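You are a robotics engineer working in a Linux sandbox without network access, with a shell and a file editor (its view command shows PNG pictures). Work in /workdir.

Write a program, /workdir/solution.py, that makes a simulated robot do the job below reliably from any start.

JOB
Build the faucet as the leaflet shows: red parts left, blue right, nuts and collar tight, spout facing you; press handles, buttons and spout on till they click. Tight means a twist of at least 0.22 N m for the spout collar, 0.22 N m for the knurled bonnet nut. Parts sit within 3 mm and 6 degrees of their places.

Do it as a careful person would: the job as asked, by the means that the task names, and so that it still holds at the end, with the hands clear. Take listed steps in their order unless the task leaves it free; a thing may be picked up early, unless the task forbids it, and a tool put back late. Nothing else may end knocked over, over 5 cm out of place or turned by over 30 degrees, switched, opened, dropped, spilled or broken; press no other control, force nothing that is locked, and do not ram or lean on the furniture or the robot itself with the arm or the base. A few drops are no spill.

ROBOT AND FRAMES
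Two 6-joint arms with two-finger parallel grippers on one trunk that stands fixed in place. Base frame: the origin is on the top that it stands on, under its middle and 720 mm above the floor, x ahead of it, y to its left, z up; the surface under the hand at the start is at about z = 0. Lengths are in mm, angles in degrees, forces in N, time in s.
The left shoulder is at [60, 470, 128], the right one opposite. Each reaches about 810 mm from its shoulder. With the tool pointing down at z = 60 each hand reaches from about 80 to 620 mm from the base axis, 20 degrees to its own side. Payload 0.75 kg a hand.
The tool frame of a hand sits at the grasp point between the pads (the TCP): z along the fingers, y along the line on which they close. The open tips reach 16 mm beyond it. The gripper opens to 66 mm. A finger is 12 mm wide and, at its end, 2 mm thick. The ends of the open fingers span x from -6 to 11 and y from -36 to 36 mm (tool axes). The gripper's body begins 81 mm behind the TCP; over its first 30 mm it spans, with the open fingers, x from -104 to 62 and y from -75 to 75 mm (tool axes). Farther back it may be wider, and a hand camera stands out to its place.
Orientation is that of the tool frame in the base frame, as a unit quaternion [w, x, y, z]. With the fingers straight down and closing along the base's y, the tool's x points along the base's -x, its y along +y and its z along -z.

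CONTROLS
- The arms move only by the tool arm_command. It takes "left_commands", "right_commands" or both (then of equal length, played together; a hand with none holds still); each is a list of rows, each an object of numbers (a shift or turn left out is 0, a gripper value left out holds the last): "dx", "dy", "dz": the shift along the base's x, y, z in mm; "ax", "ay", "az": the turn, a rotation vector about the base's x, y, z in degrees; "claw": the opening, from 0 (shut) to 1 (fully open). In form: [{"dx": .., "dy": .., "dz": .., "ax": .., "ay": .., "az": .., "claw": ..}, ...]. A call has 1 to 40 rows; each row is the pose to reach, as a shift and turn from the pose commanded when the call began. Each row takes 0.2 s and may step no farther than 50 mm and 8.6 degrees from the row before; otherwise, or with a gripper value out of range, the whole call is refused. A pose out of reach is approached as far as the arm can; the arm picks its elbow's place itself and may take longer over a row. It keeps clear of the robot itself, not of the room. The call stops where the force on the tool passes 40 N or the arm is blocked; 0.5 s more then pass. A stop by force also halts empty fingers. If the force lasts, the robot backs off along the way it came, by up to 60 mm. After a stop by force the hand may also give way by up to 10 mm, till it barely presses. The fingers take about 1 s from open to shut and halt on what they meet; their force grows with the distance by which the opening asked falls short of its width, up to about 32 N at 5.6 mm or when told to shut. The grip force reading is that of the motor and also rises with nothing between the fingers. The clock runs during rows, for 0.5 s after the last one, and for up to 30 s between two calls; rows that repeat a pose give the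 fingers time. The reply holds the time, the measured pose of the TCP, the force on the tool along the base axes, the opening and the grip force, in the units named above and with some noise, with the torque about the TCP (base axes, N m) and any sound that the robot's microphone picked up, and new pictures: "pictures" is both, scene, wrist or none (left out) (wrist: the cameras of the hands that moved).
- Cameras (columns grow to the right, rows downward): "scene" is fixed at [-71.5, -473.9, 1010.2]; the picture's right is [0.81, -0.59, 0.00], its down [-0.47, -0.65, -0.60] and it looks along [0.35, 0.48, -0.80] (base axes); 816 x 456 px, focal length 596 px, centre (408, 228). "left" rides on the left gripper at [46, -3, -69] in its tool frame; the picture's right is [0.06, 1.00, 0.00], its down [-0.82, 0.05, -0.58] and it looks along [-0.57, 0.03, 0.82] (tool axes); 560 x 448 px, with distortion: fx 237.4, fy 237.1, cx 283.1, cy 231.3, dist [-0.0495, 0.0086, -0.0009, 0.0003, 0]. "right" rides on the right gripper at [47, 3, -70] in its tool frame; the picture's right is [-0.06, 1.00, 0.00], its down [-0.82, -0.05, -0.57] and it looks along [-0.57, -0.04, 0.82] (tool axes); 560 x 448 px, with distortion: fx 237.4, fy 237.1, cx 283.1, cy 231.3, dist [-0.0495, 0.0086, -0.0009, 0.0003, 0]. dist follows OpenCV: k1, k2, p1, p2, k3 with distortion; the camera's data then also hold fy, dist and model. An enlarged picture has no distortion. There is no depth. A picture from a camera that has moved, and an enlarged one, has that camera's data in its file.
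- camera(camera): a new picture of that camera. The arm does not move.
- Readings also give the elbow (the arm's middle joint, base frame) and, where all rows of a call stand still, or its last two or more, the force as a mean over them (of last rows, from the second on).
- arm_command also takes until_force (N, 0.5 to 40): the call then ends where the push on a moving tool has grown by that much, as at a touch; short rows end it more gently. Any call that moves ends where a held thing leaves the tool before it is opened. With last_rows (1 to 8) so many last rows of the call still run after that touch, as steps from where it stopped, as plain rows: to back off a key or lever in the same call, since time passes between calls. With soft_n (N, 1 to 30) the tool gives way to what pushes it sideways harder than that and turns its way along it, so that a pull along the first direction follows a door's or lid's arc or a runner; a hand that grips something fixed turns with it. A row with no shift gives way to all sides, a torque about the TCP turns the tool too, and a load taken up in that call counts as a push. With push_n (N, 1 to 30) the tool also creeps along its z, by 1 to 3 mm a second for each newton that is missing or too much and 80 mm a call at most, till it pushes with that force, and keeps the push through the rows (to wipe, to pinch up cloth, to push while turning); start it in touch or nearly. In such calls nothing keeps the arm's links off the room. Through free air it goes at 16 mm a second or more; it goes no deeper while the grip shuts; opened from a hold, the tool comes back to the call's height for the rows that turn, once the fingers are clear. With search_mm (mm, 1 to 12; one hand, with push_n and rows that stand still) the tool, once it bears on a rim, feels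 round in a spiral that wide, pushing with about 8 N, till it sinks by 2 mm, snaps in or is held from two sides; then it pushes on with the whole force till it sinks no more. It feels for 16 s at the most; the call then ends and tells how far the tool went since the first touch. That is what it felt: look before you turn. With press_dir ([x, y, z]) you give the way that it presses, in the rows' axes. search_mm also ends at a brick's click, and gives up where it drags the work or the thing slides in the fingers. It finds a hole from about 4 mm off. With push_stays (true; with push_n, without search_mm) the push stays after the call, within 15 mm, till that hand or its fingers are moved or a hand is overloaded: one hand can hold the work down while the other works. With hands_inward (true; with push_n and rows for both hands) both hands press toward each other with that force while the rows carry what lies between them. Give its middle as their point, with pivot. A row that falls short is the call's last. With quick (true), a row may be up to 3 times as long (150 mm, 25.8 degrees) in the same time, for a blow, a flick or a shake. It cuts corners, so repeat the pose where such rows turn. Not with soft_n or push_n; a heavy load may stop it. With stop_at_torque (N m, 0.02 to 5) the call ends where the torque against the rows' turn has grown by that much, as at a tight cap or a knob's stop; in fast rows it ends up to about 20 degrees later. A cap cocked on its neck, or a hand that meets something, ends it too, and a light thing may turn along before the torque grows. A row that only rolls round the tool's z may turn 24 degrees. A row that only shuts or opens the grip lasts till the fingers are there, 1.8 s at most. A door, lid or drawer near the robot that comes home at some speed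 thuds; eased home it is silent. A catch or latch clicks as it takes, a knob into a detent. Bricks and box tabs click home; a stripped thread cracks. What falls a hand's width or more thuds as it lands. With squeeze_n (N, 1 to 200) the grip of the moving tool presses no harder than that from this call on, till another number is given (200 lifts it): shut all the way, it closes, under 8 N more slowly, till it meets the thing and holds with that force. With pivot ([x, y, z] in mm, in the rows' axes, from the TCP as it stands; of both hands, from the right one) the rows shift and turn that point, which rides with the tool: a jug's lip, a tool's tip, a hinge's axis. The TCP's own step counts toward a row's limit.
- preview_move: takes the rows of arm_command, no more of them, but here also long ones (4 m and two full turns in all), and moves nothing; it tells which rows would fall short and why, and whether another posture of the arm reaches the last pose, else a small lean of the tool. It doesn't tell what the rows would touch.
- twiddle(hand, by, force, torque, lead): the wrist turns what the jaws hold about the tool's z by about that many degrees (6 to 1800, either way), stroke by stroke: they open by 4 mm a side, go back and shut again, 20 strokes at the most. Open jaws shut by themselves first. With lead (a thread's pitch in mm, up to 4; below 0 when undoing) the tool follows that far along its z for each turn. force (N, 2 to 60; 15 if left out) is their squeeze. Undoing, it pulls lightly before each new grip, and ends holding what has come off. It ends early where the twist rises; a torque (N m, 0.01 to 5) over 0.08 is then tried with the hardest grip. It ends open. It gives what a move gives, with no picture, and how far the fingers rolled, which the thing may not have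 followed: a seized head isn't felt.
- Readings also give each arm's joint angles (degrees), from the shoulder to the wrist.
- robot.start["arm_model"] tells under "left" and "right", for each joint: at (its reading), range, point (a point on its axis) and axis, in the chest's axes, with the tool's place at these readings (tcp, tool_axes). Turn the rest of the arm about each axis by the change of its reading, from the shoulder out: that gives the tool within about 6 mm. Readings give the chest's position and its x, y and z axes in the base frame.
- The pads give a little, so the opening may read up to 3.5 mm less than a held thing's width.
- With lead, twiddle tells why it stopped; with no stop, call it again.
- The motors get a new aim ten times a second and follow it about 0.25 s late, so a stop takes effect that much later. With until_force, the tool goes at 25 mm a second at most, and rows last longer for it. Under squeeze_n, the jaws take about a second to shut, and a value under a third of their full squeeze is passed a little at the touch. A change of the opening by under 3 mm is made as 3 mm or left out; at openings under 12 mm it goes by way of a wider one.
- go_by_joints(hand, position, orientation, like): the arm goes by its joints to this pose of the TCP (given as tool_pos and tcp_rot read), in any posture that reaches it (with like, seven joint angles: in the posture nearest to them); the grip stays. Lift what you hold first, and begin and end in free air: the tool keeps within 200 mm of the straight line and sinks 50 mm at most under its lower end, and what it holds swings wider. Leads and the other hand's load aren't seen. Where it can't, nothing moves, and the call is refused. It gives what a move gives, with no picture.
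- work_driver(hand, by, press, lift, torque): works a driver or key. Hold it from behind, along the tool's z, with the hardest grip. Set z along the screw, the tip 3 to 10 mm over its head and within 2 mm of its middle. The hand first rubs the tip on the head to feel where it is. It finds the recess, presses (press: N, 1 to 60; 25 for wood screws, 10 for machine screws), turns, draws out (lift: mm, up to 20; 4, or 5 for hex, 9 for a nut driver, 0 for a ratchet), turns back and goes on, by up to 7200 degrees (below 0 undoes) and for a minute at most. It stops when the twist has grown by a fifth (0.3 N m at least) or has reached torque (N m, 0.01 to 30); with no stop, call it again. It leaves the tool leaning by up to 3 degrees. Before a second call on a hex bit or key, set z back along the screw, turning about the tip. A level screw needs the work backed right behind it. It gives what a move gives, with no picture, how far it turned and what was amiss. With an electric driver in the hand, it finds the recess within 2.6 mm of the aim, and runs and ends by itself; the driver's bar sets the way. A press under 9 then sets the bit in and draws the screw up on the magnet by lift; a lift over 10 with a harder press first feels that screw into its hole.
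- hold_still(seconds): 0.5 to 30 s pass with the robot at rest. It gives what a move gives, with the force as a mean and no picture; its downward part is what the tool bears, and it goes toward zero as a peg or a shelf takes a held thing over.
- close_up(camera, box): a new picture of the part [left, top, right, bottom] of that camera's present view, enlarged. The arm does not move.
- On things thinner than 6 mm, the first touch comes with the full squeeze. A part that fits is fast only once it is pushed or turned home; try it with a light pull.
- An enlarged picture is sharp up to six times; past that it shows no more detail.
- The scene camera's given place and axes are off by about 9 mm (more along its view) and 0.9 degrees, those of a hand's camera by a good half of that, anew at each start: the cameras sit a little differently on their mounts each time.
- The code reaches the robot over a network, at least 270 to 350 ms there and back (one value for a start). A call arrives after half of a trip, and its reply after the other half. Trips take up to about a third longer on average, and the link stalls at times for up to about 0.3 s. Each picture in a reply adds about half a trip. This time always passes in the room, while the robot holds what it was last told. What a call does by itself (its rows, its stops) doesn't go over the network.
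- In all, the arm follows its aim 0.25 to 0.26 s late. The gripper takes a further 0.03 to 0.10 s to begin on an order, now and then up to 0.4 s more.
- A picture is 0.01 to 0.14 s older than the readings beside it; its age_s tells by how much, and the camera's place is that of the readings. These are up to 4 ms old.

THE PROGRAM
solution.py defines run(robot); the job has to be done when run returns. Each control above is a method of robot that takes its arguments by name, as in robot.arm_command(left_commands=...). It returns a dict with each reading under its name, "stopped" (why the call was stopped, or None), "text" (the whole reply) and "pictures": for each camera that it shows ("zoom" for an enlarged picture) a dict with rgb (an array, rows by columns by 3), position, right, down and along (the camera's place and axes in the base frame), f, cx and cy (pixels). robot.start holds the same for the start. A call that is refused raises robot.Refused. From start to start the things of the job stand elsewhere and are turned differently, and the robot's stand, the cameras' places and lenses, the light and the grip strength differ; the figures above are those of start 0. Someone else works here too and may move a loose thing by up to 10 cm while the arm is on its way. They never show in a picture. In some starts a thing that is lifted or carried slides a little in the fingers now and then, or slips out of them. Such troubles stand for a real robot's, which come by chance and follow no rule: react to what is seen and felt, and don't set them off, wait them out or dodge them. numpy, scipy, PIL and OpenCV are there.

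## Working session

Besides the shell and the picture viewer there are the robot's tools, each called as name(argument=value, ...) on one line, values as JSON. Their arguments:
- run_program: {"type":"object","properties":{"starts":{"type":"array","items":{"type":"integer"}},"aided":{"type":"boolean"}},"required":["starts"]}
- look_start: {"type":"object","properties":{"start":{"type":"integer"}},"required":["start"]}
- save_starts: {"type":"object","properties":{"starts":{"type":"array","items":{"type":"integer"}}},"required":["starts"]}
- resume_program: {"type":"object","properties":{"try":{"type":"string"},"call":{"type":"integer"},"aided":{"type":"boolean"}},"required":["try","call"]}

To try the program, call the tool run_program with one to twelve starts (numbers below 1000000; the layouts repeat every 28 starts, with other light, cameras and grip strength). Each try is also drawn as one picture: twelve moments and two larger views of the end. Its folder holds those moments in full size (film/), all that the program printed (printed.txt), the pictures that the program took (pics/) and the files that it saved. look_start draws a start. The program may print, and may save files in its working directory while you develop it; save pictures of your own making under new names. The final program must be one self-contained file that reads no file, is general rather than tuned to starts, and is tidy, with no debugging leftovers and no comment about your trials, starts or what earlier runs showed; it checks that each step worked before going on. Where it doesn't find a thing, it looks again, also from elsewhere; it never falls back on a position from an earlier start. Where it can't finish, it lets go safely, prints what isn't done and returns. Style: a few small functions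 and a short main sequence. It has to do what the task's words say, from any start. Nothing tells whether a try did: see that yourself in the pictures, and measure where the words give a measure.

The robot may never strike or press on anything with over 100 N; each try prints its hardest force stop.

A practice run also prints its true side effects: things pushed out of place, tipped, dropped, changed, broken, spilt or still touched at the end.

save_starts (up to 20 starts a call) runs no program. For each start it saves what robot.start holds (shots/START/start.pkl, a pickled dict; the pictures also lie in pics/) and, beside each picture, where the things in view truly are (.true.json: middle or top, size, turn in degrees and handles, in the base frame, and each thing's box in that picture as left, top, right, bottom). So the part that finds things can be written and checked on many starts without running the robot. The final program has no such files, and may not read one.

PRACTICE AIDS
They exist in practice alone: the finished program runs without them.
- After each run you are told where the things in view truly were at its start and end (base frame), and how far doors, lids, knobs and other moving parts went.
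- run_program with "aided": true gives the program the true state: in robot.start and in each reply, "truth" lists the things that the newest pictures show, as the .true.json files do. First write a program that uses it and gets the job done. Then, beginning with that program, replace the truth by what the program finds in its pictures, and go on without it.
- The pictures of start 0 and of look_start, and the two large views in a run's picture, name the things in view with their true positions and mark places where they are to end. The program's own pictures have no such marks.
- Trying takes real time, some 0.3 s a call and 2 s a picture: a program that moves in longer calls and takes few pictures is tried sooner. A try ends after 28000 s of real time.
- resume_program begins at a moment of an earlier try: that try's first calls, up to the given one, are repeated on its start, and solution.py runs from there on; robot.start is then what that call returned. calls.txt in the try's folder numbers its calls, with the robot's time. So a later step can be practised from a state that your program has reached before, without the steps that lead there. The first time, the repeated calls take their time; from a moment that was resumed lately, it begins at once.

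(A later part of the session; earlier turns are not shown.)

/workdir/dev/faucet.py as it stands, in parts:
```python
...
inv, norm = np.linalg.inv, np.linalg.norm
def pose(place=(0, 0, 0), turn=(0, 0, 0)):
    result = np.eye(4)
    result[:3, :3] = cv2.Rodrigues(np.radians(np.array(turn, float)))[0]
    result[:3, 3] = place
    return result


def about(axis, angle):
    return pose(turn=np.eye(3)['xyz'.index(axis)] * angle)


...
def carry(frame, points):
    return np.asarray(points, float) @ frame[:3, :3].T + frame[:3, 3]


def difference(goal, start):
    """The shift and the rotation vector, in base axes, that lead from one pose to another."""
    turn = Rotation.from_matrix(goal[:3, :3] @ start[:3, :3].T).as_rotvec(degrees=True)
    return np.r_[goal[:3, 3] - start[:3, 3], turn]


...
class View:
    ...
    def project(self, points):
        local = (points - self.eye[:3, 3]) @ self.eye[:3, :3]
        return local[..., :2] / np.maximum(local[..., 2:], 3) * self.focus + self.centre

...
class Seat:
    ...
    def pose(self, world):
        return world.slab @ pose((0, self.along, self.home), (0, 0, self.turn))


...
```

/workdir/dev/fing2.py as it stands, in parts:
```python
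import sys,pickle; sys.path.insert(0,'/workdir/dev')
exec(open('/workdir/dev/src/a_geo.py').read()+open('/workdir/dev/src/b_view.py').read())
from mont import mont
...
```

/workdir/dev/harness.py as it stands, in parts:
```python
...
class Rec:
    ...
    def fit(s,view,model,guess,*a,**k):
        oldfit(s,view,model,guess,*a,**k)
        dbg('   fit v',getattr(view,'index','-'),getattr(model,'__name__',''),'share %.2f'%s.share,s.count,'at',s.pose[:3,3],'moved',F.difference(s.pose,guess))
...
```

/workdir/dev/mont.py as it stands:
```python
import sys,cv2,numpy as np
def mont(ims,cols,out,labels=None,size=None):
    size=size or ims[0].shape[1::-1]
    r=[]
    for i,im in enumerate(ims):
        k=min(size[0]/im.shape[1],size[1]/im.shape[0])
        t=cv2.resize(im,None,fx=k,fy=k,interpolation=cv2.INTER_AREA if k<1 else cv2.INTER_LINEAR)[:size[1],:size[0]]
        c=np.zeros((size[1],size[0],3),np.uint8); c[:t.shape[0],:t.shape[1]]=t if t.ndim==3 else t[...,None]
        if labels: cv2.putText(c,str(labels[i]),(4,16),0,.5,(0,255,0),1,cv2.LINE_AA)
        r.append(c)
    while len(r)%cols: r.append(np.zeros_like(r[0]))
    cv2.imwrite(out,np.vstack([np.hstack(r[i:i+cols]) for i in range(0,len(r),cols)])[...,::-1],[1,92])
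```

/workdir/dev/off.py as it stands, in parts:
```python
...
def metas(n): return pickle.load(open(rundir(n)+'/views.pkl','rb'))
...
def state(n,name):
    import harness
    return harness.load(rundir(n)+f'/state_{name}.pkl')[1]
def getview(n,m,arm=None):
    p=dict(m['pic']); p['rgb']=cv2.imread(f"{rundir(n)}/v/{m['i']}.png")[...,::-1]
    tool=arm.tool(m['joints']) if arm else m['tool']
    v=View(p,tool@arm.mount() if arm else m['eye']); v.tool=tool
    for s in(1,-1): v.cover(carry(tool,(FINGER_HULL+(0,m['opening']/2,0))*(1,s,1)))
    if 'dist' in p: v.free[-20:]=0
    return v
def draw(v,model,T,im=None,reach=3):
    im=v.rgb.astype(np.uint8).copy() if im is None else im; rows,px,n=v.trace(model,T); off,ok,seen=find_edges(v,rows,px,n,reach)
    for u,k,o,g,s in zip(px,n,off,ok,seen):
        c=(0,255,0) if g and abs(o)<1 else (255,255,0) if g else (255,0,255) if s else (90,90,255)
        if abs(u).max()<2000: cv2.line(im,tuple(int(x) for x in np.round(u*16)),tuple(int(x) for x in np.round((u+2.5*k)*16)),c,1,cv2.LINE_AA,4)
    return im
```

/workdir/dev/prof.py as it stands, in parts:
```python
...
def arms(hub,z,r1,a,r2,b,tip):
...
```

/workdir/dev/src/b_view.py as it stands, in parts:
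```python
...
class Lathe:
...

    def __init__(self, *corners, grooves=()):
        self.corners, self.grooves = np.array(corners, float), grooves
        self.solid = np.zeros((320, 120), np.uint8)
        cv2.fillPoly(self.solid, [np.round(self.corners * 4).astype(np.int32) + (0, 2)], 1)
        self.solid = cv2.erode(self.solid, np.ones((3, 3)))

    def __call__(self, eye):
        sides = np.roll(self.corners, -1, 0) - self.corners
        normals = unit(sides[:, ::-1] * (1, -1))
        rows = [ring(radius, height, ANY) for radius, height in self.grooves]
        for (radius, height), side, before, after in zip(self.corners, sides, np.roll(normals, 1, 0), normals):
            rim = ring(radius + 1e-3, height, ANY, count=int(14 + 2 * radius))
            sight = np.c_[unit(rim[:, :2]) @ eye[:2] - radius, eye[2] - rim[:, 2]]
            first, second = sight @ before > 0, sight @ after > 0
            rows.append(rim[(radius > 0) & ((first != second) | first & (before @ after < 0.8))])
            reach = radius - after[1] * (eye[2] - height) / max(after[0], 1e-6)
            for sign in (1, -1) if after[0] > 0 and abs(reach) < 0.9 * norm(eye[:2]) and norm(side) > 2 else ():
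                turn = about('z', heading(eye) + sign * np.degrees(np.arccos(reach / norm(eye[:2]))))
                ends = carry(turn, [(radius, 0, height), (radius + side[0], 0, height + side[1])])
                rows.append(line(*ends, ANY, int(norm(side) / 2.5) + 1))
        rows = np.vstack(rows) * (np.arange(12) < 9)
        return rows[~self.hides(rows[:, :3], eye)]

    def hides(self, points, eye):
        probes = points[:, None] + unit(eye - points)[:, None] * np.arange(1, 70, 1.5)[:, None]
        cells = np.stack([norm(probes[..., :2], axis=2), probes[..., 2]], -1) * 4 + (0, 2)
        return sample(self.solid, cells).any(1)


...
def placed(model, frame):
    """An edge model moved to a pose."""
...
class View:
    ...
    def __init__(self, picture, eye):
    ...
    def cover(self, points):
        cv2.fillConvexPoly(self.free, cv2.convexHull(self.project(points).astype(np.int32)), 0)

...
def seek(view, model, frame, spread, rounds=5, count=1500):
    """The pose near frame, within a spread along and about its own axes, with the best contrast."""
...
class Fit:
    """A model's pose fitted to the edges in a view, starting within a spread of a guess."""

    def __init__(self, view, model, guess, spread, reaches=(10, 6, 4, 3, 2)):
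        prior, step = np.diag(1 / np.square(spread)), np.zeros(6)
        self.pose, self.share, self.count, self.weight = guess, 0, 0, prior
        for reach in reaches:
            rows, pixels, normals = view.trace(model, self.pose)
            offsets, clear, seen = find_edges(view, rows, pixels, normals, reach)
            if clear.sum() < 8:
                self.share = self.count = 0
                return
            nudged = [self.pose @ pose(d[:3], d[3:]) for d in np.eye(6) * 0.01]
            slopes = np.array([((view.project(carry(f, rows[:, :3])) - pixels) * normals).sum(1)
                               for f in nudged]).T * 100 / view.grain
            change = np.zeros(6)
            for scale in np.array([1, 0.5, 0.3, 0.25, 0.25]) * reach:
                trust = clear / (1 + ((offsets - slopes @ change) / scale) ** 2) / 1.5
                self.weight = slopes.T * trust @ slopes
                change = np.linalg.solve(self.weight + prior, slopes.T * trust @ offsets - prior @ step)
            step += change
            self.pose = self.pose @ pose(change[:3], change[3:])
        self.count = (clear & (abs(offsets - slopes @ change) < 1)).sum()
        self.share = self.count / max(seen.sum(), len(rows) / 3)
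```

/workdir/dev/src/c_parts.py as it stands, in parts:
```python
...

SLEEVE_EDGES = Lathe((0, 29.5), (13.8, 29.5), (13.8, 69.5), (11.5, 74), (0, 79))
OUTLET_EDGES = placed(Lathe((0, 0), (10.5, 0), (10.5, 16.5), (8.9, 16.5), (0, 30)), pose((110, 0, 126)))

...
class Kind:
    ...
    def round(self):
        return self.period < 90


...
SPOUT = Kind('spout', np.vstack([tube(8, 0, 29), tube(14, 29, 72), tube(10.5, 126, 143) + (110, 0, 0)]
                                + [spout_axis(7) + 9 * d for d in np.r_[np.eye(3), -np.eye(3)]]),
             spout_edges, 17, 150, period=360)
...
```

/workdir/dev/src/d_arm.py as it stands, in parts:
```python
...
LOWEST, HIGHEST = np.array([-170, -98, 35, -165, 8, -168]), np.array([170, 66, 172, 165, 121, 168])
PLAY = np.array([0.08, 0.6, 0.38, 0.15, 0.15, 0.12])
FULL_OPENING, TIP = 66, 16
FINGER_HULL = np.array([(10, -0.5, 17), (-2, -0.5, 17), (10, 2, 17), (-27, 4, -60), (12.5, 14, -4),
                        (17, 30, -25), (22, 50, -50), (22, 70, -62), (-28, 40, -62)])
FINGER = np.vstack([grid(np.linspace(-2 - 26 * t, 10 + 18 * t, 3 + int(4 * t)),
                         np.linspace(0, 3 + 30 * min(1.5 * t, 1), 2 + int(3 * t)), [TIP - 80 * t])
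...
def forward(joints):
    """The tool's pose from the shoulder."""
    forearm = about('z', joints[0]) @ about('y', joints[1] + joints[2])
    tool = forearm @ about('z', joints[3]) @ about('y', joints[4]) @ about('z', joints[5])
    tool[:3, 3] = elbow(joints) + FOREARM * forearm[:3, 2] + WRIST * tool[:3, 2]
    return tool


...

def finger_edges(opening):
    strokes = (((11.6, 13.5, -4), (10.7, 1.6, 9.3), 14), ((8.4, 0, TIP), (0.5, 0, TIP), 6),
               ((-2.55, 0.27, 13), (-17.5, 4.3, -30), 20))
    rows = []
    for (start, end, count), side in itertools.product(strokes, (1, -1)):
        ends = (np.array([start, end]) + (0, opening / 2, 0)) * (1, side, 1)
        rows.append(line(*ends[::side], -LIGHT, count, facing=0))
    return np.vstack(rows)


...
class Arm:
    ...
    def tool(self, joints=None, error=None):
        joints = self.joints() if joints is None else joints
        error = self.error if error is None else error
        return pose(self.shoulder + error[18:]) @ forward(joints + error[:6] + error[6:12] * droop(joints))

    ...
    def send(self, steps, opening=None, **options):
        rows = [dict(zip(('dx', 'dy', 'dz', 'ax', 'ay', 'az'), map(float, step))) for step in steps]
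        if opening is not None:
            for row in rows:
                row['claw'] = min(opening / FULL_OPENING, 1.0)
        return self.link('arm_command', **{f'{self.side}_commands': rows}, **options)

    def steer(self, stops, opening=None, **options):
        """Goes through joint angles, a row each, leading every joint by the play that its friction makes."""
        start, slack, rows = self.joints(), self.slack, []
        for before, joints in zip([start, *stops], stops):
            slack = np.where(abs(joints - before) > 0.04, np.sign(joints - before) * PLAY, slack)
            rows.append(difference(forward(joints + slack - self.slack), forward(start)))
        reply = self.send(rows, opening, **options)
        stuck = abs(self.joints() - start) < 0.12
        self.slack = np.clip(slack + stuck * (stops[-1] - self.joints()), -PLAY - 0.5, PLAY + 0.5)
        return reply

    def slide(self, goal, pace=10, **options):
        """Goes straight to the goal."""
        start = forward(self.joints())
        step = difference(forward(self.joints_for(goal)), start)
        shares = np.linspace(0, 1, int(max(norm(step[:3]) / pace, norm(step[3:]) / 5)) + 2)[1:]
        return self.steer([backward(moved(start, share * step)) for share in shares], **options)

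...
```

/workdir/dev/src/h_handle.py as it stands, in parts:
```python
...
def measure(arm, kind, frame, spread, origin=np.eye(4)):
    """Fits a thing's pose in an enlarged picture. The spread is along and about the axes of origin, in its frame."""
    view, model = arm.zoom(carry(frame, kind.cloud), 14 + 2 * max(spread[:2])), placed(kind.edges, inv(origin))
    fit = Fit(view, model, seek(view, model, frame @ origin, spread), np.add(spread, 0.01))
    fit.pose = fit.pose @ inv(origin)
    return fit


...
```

View /workdir/out/s.jpg

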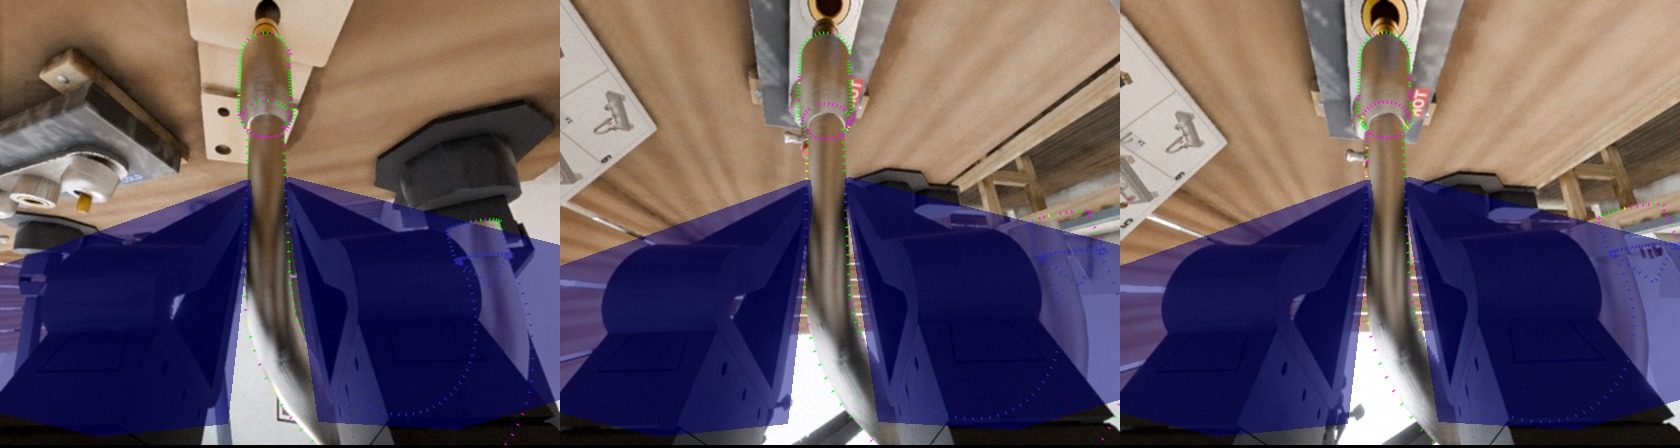

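```bash
cd /workdir && cat > /tmp/a.py <<'E'
from off import *
A=np.array([(10,-0.5,17),(-2,-0.5,17),(10,2,17),(-27,4,-60),(12.5,14,-4),(17,29,-25),(-28,25,-62),(22,25,-55)])
B=np.array([(17,29,-25),(19,35,-32),(17,38,-38),(5,38,-50),(-10,42,-62),(-28,25,-62)])
ims=[]
for n,i in ((25,3),(23,0),(13,12),(15,10)):
    m=metas(n)[i]; v=getview(n,m); im=np.clip((v.rgb/255)**.6*255,0,255).astype(np.uint8); im=cv2.resize(im,None,fx=1.4,fy=1.4)
    for H,c in ((A,(0,255,0)),(B,(255,255,0))):
      for s in (1,-1):
        px=v.project(carry(v.tool,(H+(0,m['opening']/2,0))*(1,s,1)))*1.4
        cv2.polylines(im,[cv2.convexHull(px.astype(np.int32))],True,c,1)
        if s==1:
            for k,p in enumerate(px): cv2.putText(im,str(k),tuple(int(x) for x in np.clip(p,-99,999)),0,.4,c,1)
    ims.append(im); print(m['opening'])
mont(ims,2,'/workdir/out/s.jpg')
E
dev/py /tmp/a.py
```

```text
17.2
43.5
65.9
39.9
```

View /workdir/out/s.jpg

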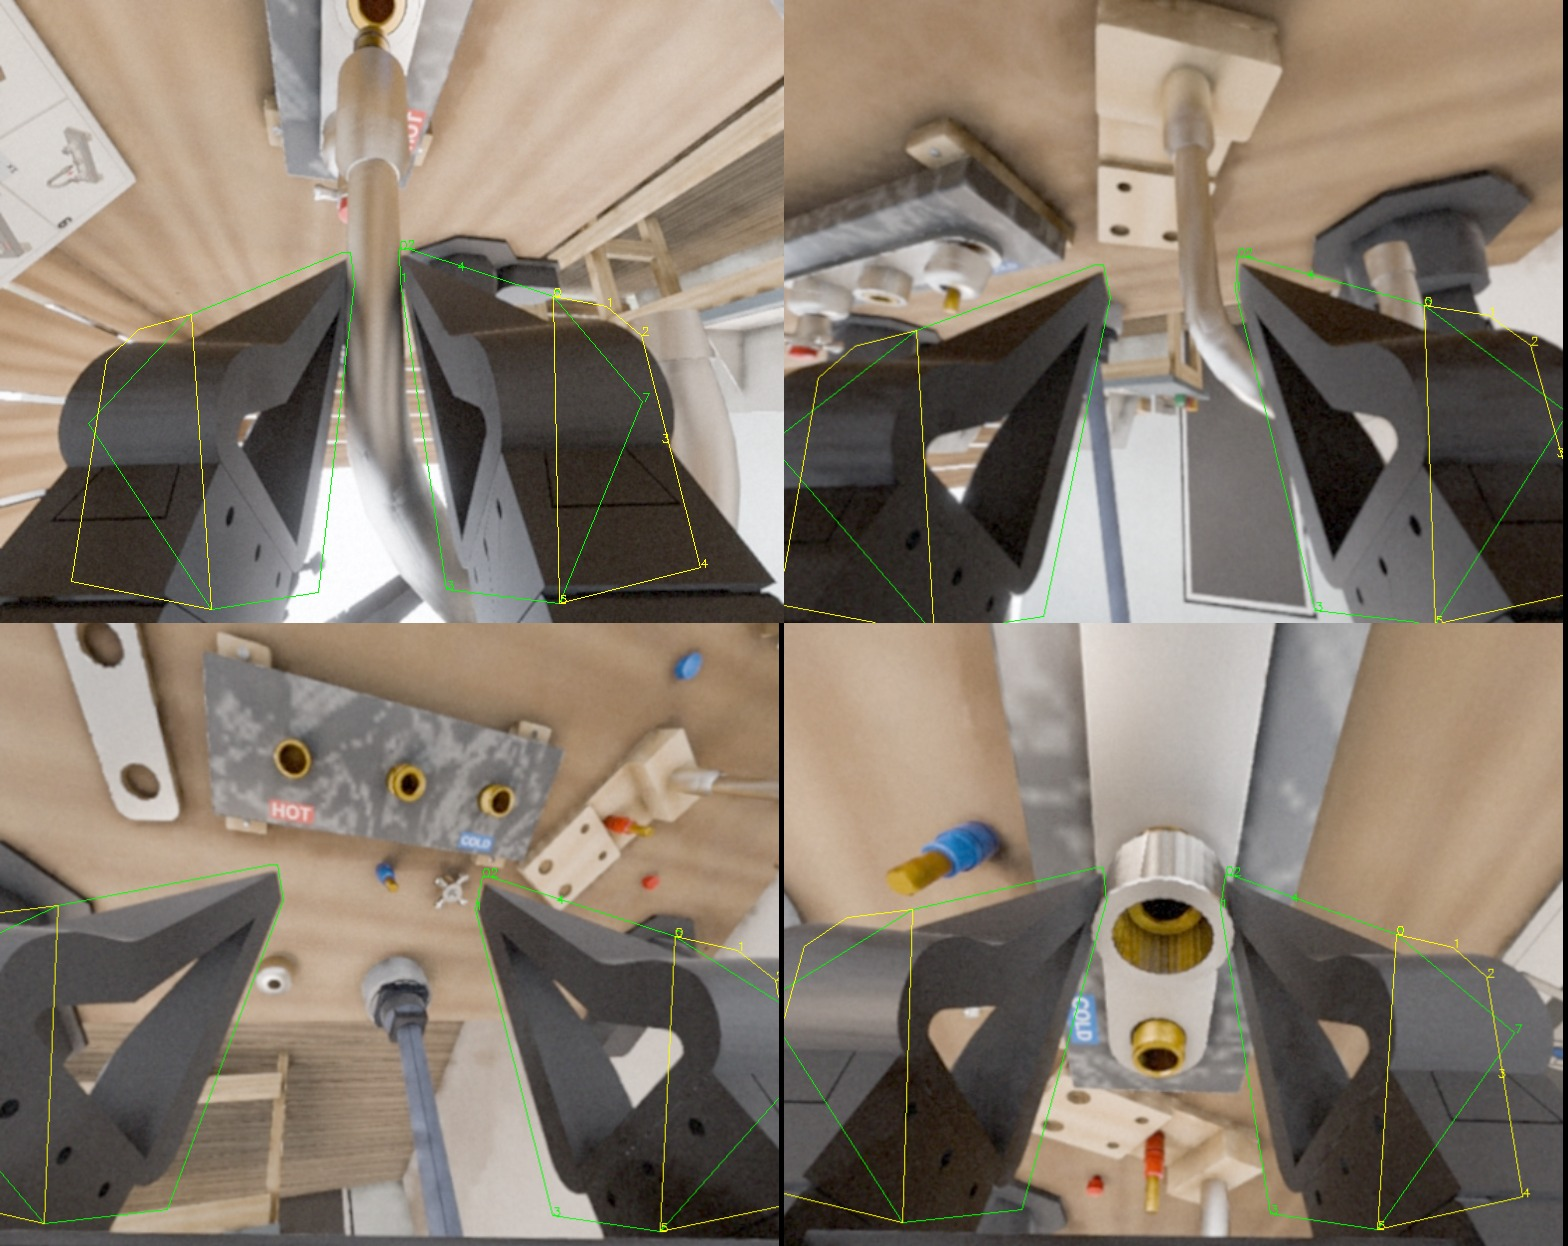

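```bash
cd /workdir && python3 - <<'E'
s=open('/tmp/a.py').read()
a=s.index('A=np'); b=s.index('ims=[]')
s=s[:a]+'''A=np.array([(-2,-0.5,17),(10,-0.5,17),(10,2,17),(12.5,14,-4),(14,23,-21),(17,37,-32),(16,41,-40),(9,41,-48),(-8,58,-61),(-28,58,-66),(-28,5,-66),(-27,4,-60)])
'''+s[b:].replace("((A,(0,255,0)),(B,(255,255,0)))","((A,(0,255,0)),)").replace("cv2.convexHull(px.astype(np.int32))","px.astype(np.int32)").replace("mont(ims,2,'/workdir/out/s.jpg')","mont(ims,2,'/workdir/out/s.jpg',None,(560,448))")
open('/tmp/a.py','w').write(s)
E
dev/py /tmp/a.py
```

```text
17.2
43.5
65.9
39.9
```

View /workdir/out/s.jpg

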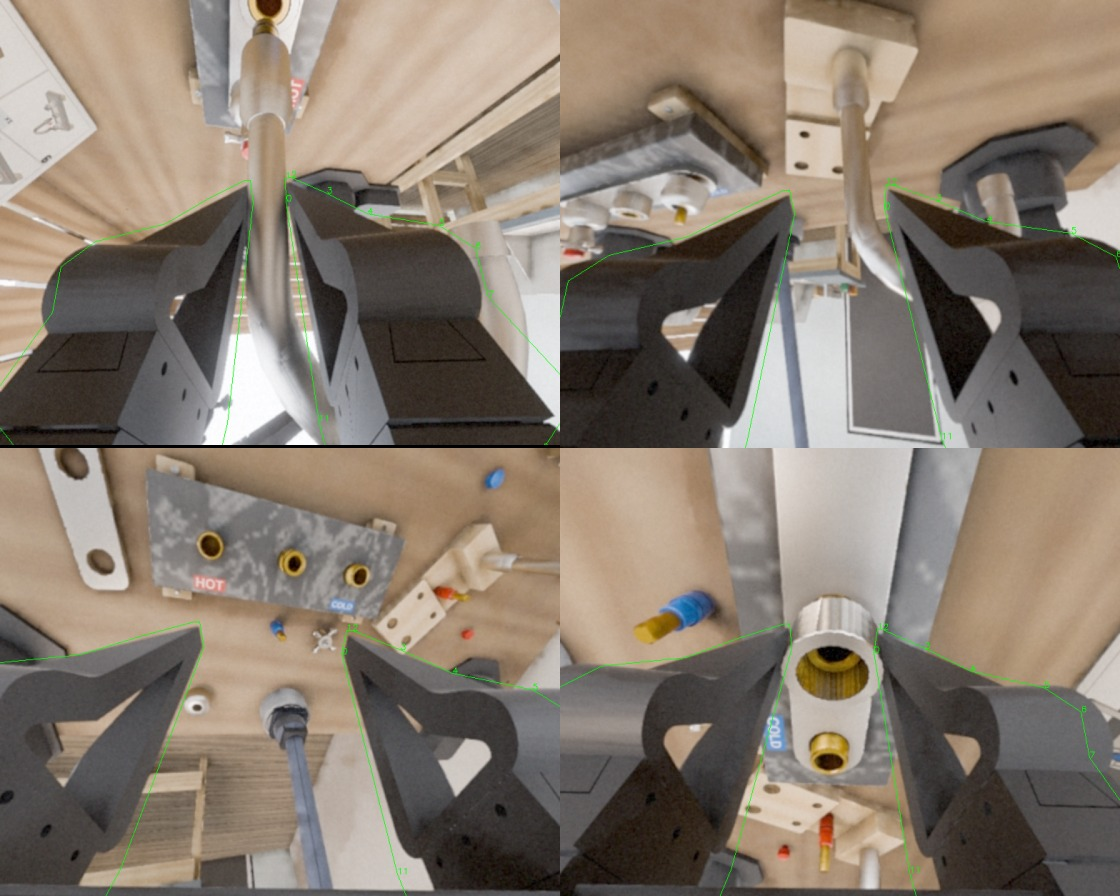

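```bash
cd /workdir && python3 - <<'E'
p='/workdir/dev/src/d_arm.py'; s=open(p).read()
a=s.index('FINGER_HULL = '); b=s.index('FINGER = np')
s=s[:a]+'''FINGER_OUTLINE = np.array([(-2, -0.5, 17), (10, -0.5, 17), (10, 2, 17), (12.5, 14, -4), (15, 23, -21), (18, 37, -32),
                           (16, 42, -40), (9, 42, -48), (-8, 58, -61), (-28, 58, -66), (-28, 5, -66)])
'''+s[b:].replace('FINGER_HULL','FINGER_OUTLINE')
s=s.replace("PLAY = np.array([0.08, 0.6, 0.38, 0.15, 0.15, 0.12])\n","")
s=s.replace('''def finger_edges(''','''def play(joints):
    """How far each joint trails its command by friction, which at the shoulder grows with the reach."""
    return np.array([0.08, 0.15 + norm(forward(joints)[:2, 3]) / 680, 0.42, 0.15, 0.15, 0.12])


def finger_edges(''')
old=s[s.index("        start, slack, rows = self.joints(), self.slack, []"):s.index("    def slide(")]
new='''        start, slack, lag, rows = self.joints(), self.slack, play(stops[-1]), []
        for before, joints in zip([start, *stops], stops):
            way = np.sign(joints - before)
            slack = np.where(abs(joints - before) > 0.04, way * np.maximum(lag, way * slack), slack)
            rows.append(difference(forward(joints + slack - self.slack), forward(start)))
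        reply = self.send(rows, opening, **options)
        wound = np.clip(slack + stops[-1] - self.joints(), -lag - 0.6, lag + 0.6)
        self.slack = np.where(abs(self.joints() - start) < 0.12, wound, np.clip(slack, -lag, lag))
        return reply

'''
s=s.replace(old,new)
open(p,'w').write(s)
p='/workdir/dev/src/b_view.py'; s=open(p).read()
s=s.replace("cv2.fillConvexPoly(self.free, cv2.convexHull(self.project(points).astype(np.int32)), 0)","cv2.fillPoly(self.free, [self.project(points).astype(np.int32)], 0)")
open(p,'w').write(s)
p='/workdir/dev/src/c_parts.py'; s=open(p).read()
s=s.replace("(13.8, 69.5), (11.5, 74), (0, 79))","(13.8, 69.5), (9, 79), (0, 90))")
open(p,'w').write(s)
E
sed -i 's/FINGER_HULL/FINGER_OUTLINE/' dev/off.py
cat > /tmp/a.py <<'E'
from off import *
M=metas(25); w=state(25,'spout'); arm=w.arms[1]; g=arm.grip; ims=[]
for i in (2,3,4):
    v=getview(25,M[i]); T=v.tool@inv(g.tool); model=placed(SPOUT.edges,inv(g.pads))
    for a in (-6,-3,0,3,6):
        sp=(1.5,.7,1.5,.3,1.5,3); G=T@g.pads@about('z',a)
        f=Fit(v,model,seek(v,model,G,sp),sp); print(i,a,'%.2f'%f.share,f.count,difference(inv(T)@f.pose@inv(g.pads),pose()))
        if a==-6 or f.count>best.count: best=f
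    im=draw(v,model,best.pose); ims.append(im)
mont(ims,3,'/workdir/out/s.jpg',None,(560,448))
E
dev/py /tmp/a.py
```

```text
2 -6 0.60 109 [ 1.82 -2.15 -1.25 -1.01 -1.16  0.27]
2 -3 0.58 106 [ 1.84 -2.1  -1.32 -0.98 -1.18  0.29]
2 0 0.60 110 [ 1.75 -1.92 -1.22 -0.88 -1.13  0.31]
2 3 0.61 111 [ 1.79 -1.98 -1.29 -0.94 -1.16  0.27]
2 6 0.59 107 [ 1.76 -2.09 -1.22 -0.98 -1.13  0.27]
3 -6 0.58 105 [ 1.74 -1.96 -1.35 -0.81 -1.18  0.27]
3 -3 0.57 104 [ 1.81 -2.06 -1.46 -0.88 -1.23  0.23]
3 0 0.56 102 [ 1.73 -1.98 -1.33 -0.85 -1.18  0.23]
3 3 0.56 101 [ 1.84 -2.15 -1.48 -0.98 -1.26  0.18]
3 6 0.25 55 [ 1.43 -5.17 -5.76 -1.64 -0.31  9.4 ]
4 -6 0.55 100 [ 1.4  -1.61 -1.17 -0.42 -0.96  0.65]
4 -3 0.41 85 [ 1.51 -1.84 -1.43 -0.55 -0.99  6.94]
4 0 0.44 92 [ 1.46 -2.11 -1.5  -0.88 -0.97  6.67]
4 3 0.43 89 [ 1.54 -2.22 -1.6  -0.98 -1.01  6.58]
4 6 0.46 95 [ 1.36 -1.38 -0.99 -0.23 -0.89  6.99]
```

View /workdir/out/s.jpg

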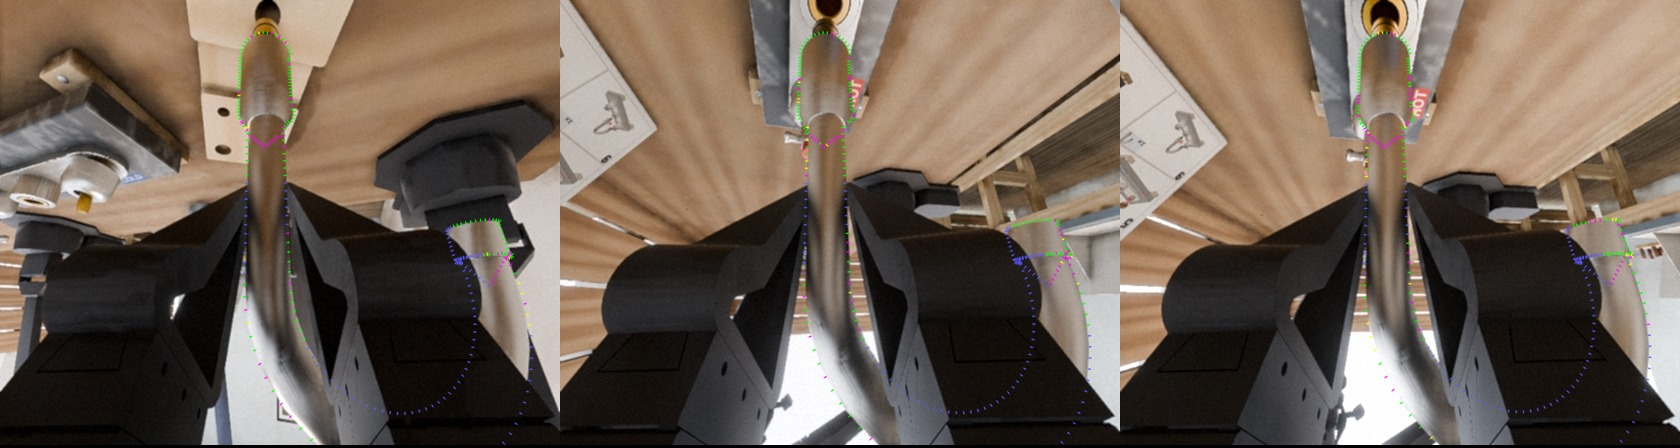

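```bash
cd /workdir && python3 - <<'E'
p='/workdir/dev/src/b_view.py'; s=open(p).read()
s=s.replace('''    def __init__(self, *corners, grooves=()):
        self.corners, self.grooves = np.array(corners, float), grooves
''','''    def __init__(self, *corners, grooves=(), upto=np.inf):
        self.corners, self.grooves, self.upto = np.array(corners, float), grooves, upto
''').replace("return rows[~self.hides(rows[:, :3], eye)]","return rows[~self.hides(rows[:, :3], eye) & (rows[:, 2] < self.upto)]")
s+='''

def locate(view, model, guess, spread, rounds=5):
    """The best of some fits within a spread of a guess."""
    found = seek(view, model, guess, spread, rounds)
    starts = (guess, (3, 2, 2)), (found, (4, 3, 2)), (found, (10, 6, 4, 3, 2))
    return max((Fit(view, model, start, np.add(spread, 0.01), reaches) for start, reaches in starts),
               key=lambda fit: fit.count)
'''
s=s.replace("def __init__(self, view, model, guess, spread, reaches=(10, 6, 4, 3, 2)):","def __init__(self, view, model, guess, spread, reaches=(10, 6, 4, 3, 2)):")
open(p,'w').write(s)
p='/workdir/dev/src/c_parts.py'; s=open(p).read()
s=s.replace("(13.8, 69.5), (9, 79), (0, 90))","(13.8, 69.5), (9, 79), (0, 79), upto=74)").replace("(8.9, 16.5), (0, 30)), pose","(8.9, 16.5), (8.9, 30), (0, 30), upto=17), pose")
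open(p,'w').write(s)
p='/workdir/dev/src/h_handle.py'; s=open(p).read()
s=s.replace("    fit = Fit(view, model, seek(view, model, frame @ origin, spread), np.add(spread, 0.01))\n","    fit = locate(view, model, frame @ origin, spread)\n")
open(p,'w').write(s)
E
tail -32 runs/013_start0/solution.py 2>/dev/null | head -40; cat > /tmp/a.py <<'E'
from off import *
M=metas(13); print([(m['i'],m['tag'],m['side'][0]) for m in M])
ids=[m['i'] for m in M if m['tag']=='survey']
mont([getview(13,M[i]).rgb.astype(np.uint8) for i in ids],4,'/workdir/out/s.jpg',[f"{i} {M[i]['tool'][:3,3].round()}" for i in ids],(448,358))
E
dev/py /tmp/a.py
```

```text
import sys; sys.path.insert(0,'/workdir/dev')
import harness as H, faucet as F, numpy as np, traceback, time, stub
from harness import dbg
from faucet import *
def run(robot):
    R=H.attach(F,robot); t0=time.time()
    try:
        w=F.World(R)
        for arm in w.arms[::-1]:
            H.TAG[0]='high'; F.study_slab(w,arm,F.HIGH_LOOKS); dbg(arm.side,arm.error,w.slab[:3,3],F.heading(w.slab[:,0]),time.time()-t0)
            H.TAG[0]='survey'; w.wall=w.slab[1,3]-700
            for b,r in ((-75,330),(-25,330),(25,330),(75,330),(60,560),(15,560),(-35,520)):
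                b*=-arm.sign
                tg=arm.shoulder*(1,1,0)+r*np.array([np.cos(np.radians(b)),np.sin(np.radians(b)),0])
                if tg[1]<w.wall: continue
                F.travel(w,arm,F.viewpoint(w,arm,tg,420,0 if r<400 else 15)); arm.view(arm.picture())
        w.things=stub.things_from(stub.all_truth(R)); dbg([(t.kind.name,t.pose[:3,3]) for t in w.things])
        for arm in w.arms:
            H.TAG[0]='low'; F.study_slab(w,arm,F.LOW_LOOKS); dbg(arm.side,arm.error,w.slab[:3,3],F.heading(w.slab[:,0]),time.time()-t0)
        park(w,arm)
        H.snapshot(w,'surveyed')
    except Exception: dbg(traceback.format_exc())
    dbg('real',time.time()-t0); H.finish()
[(0, 'high', 'r'), (1, 'high', 'r'), (2, 'high', 'r'), (3, 'high', 'r'), (4, 'survey', 'r'), (5, 'survey', 'r'), (6, 'survey', 'r'), (7, 'survey', 'r'), (8, 'survey', 'r'), (9, 'high', 'l'), (10, 'high', 'l'), (11, 'high', 'l'), (12, 'high', 'l'), (13, 'survey', 'l'), (14, 'survey', 'l'), (15, 'survey', 'l'), (16, 'survey', 'l'), (17, 'survey', 'l'), (18, 'survey', 'l'), (19, 'survey', 'l'), (20, 'low', 'l'), (21, 'low', 'l'), (22, 'low', 'l'), (23, 'low', 'l'), (24, 'low', 'l'), (25, 'low', 'r'), (26, 'low', 'r'), (27, 'low', 'r'), (28, 'low', 'r'), (29, 'low', 'r')]
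```

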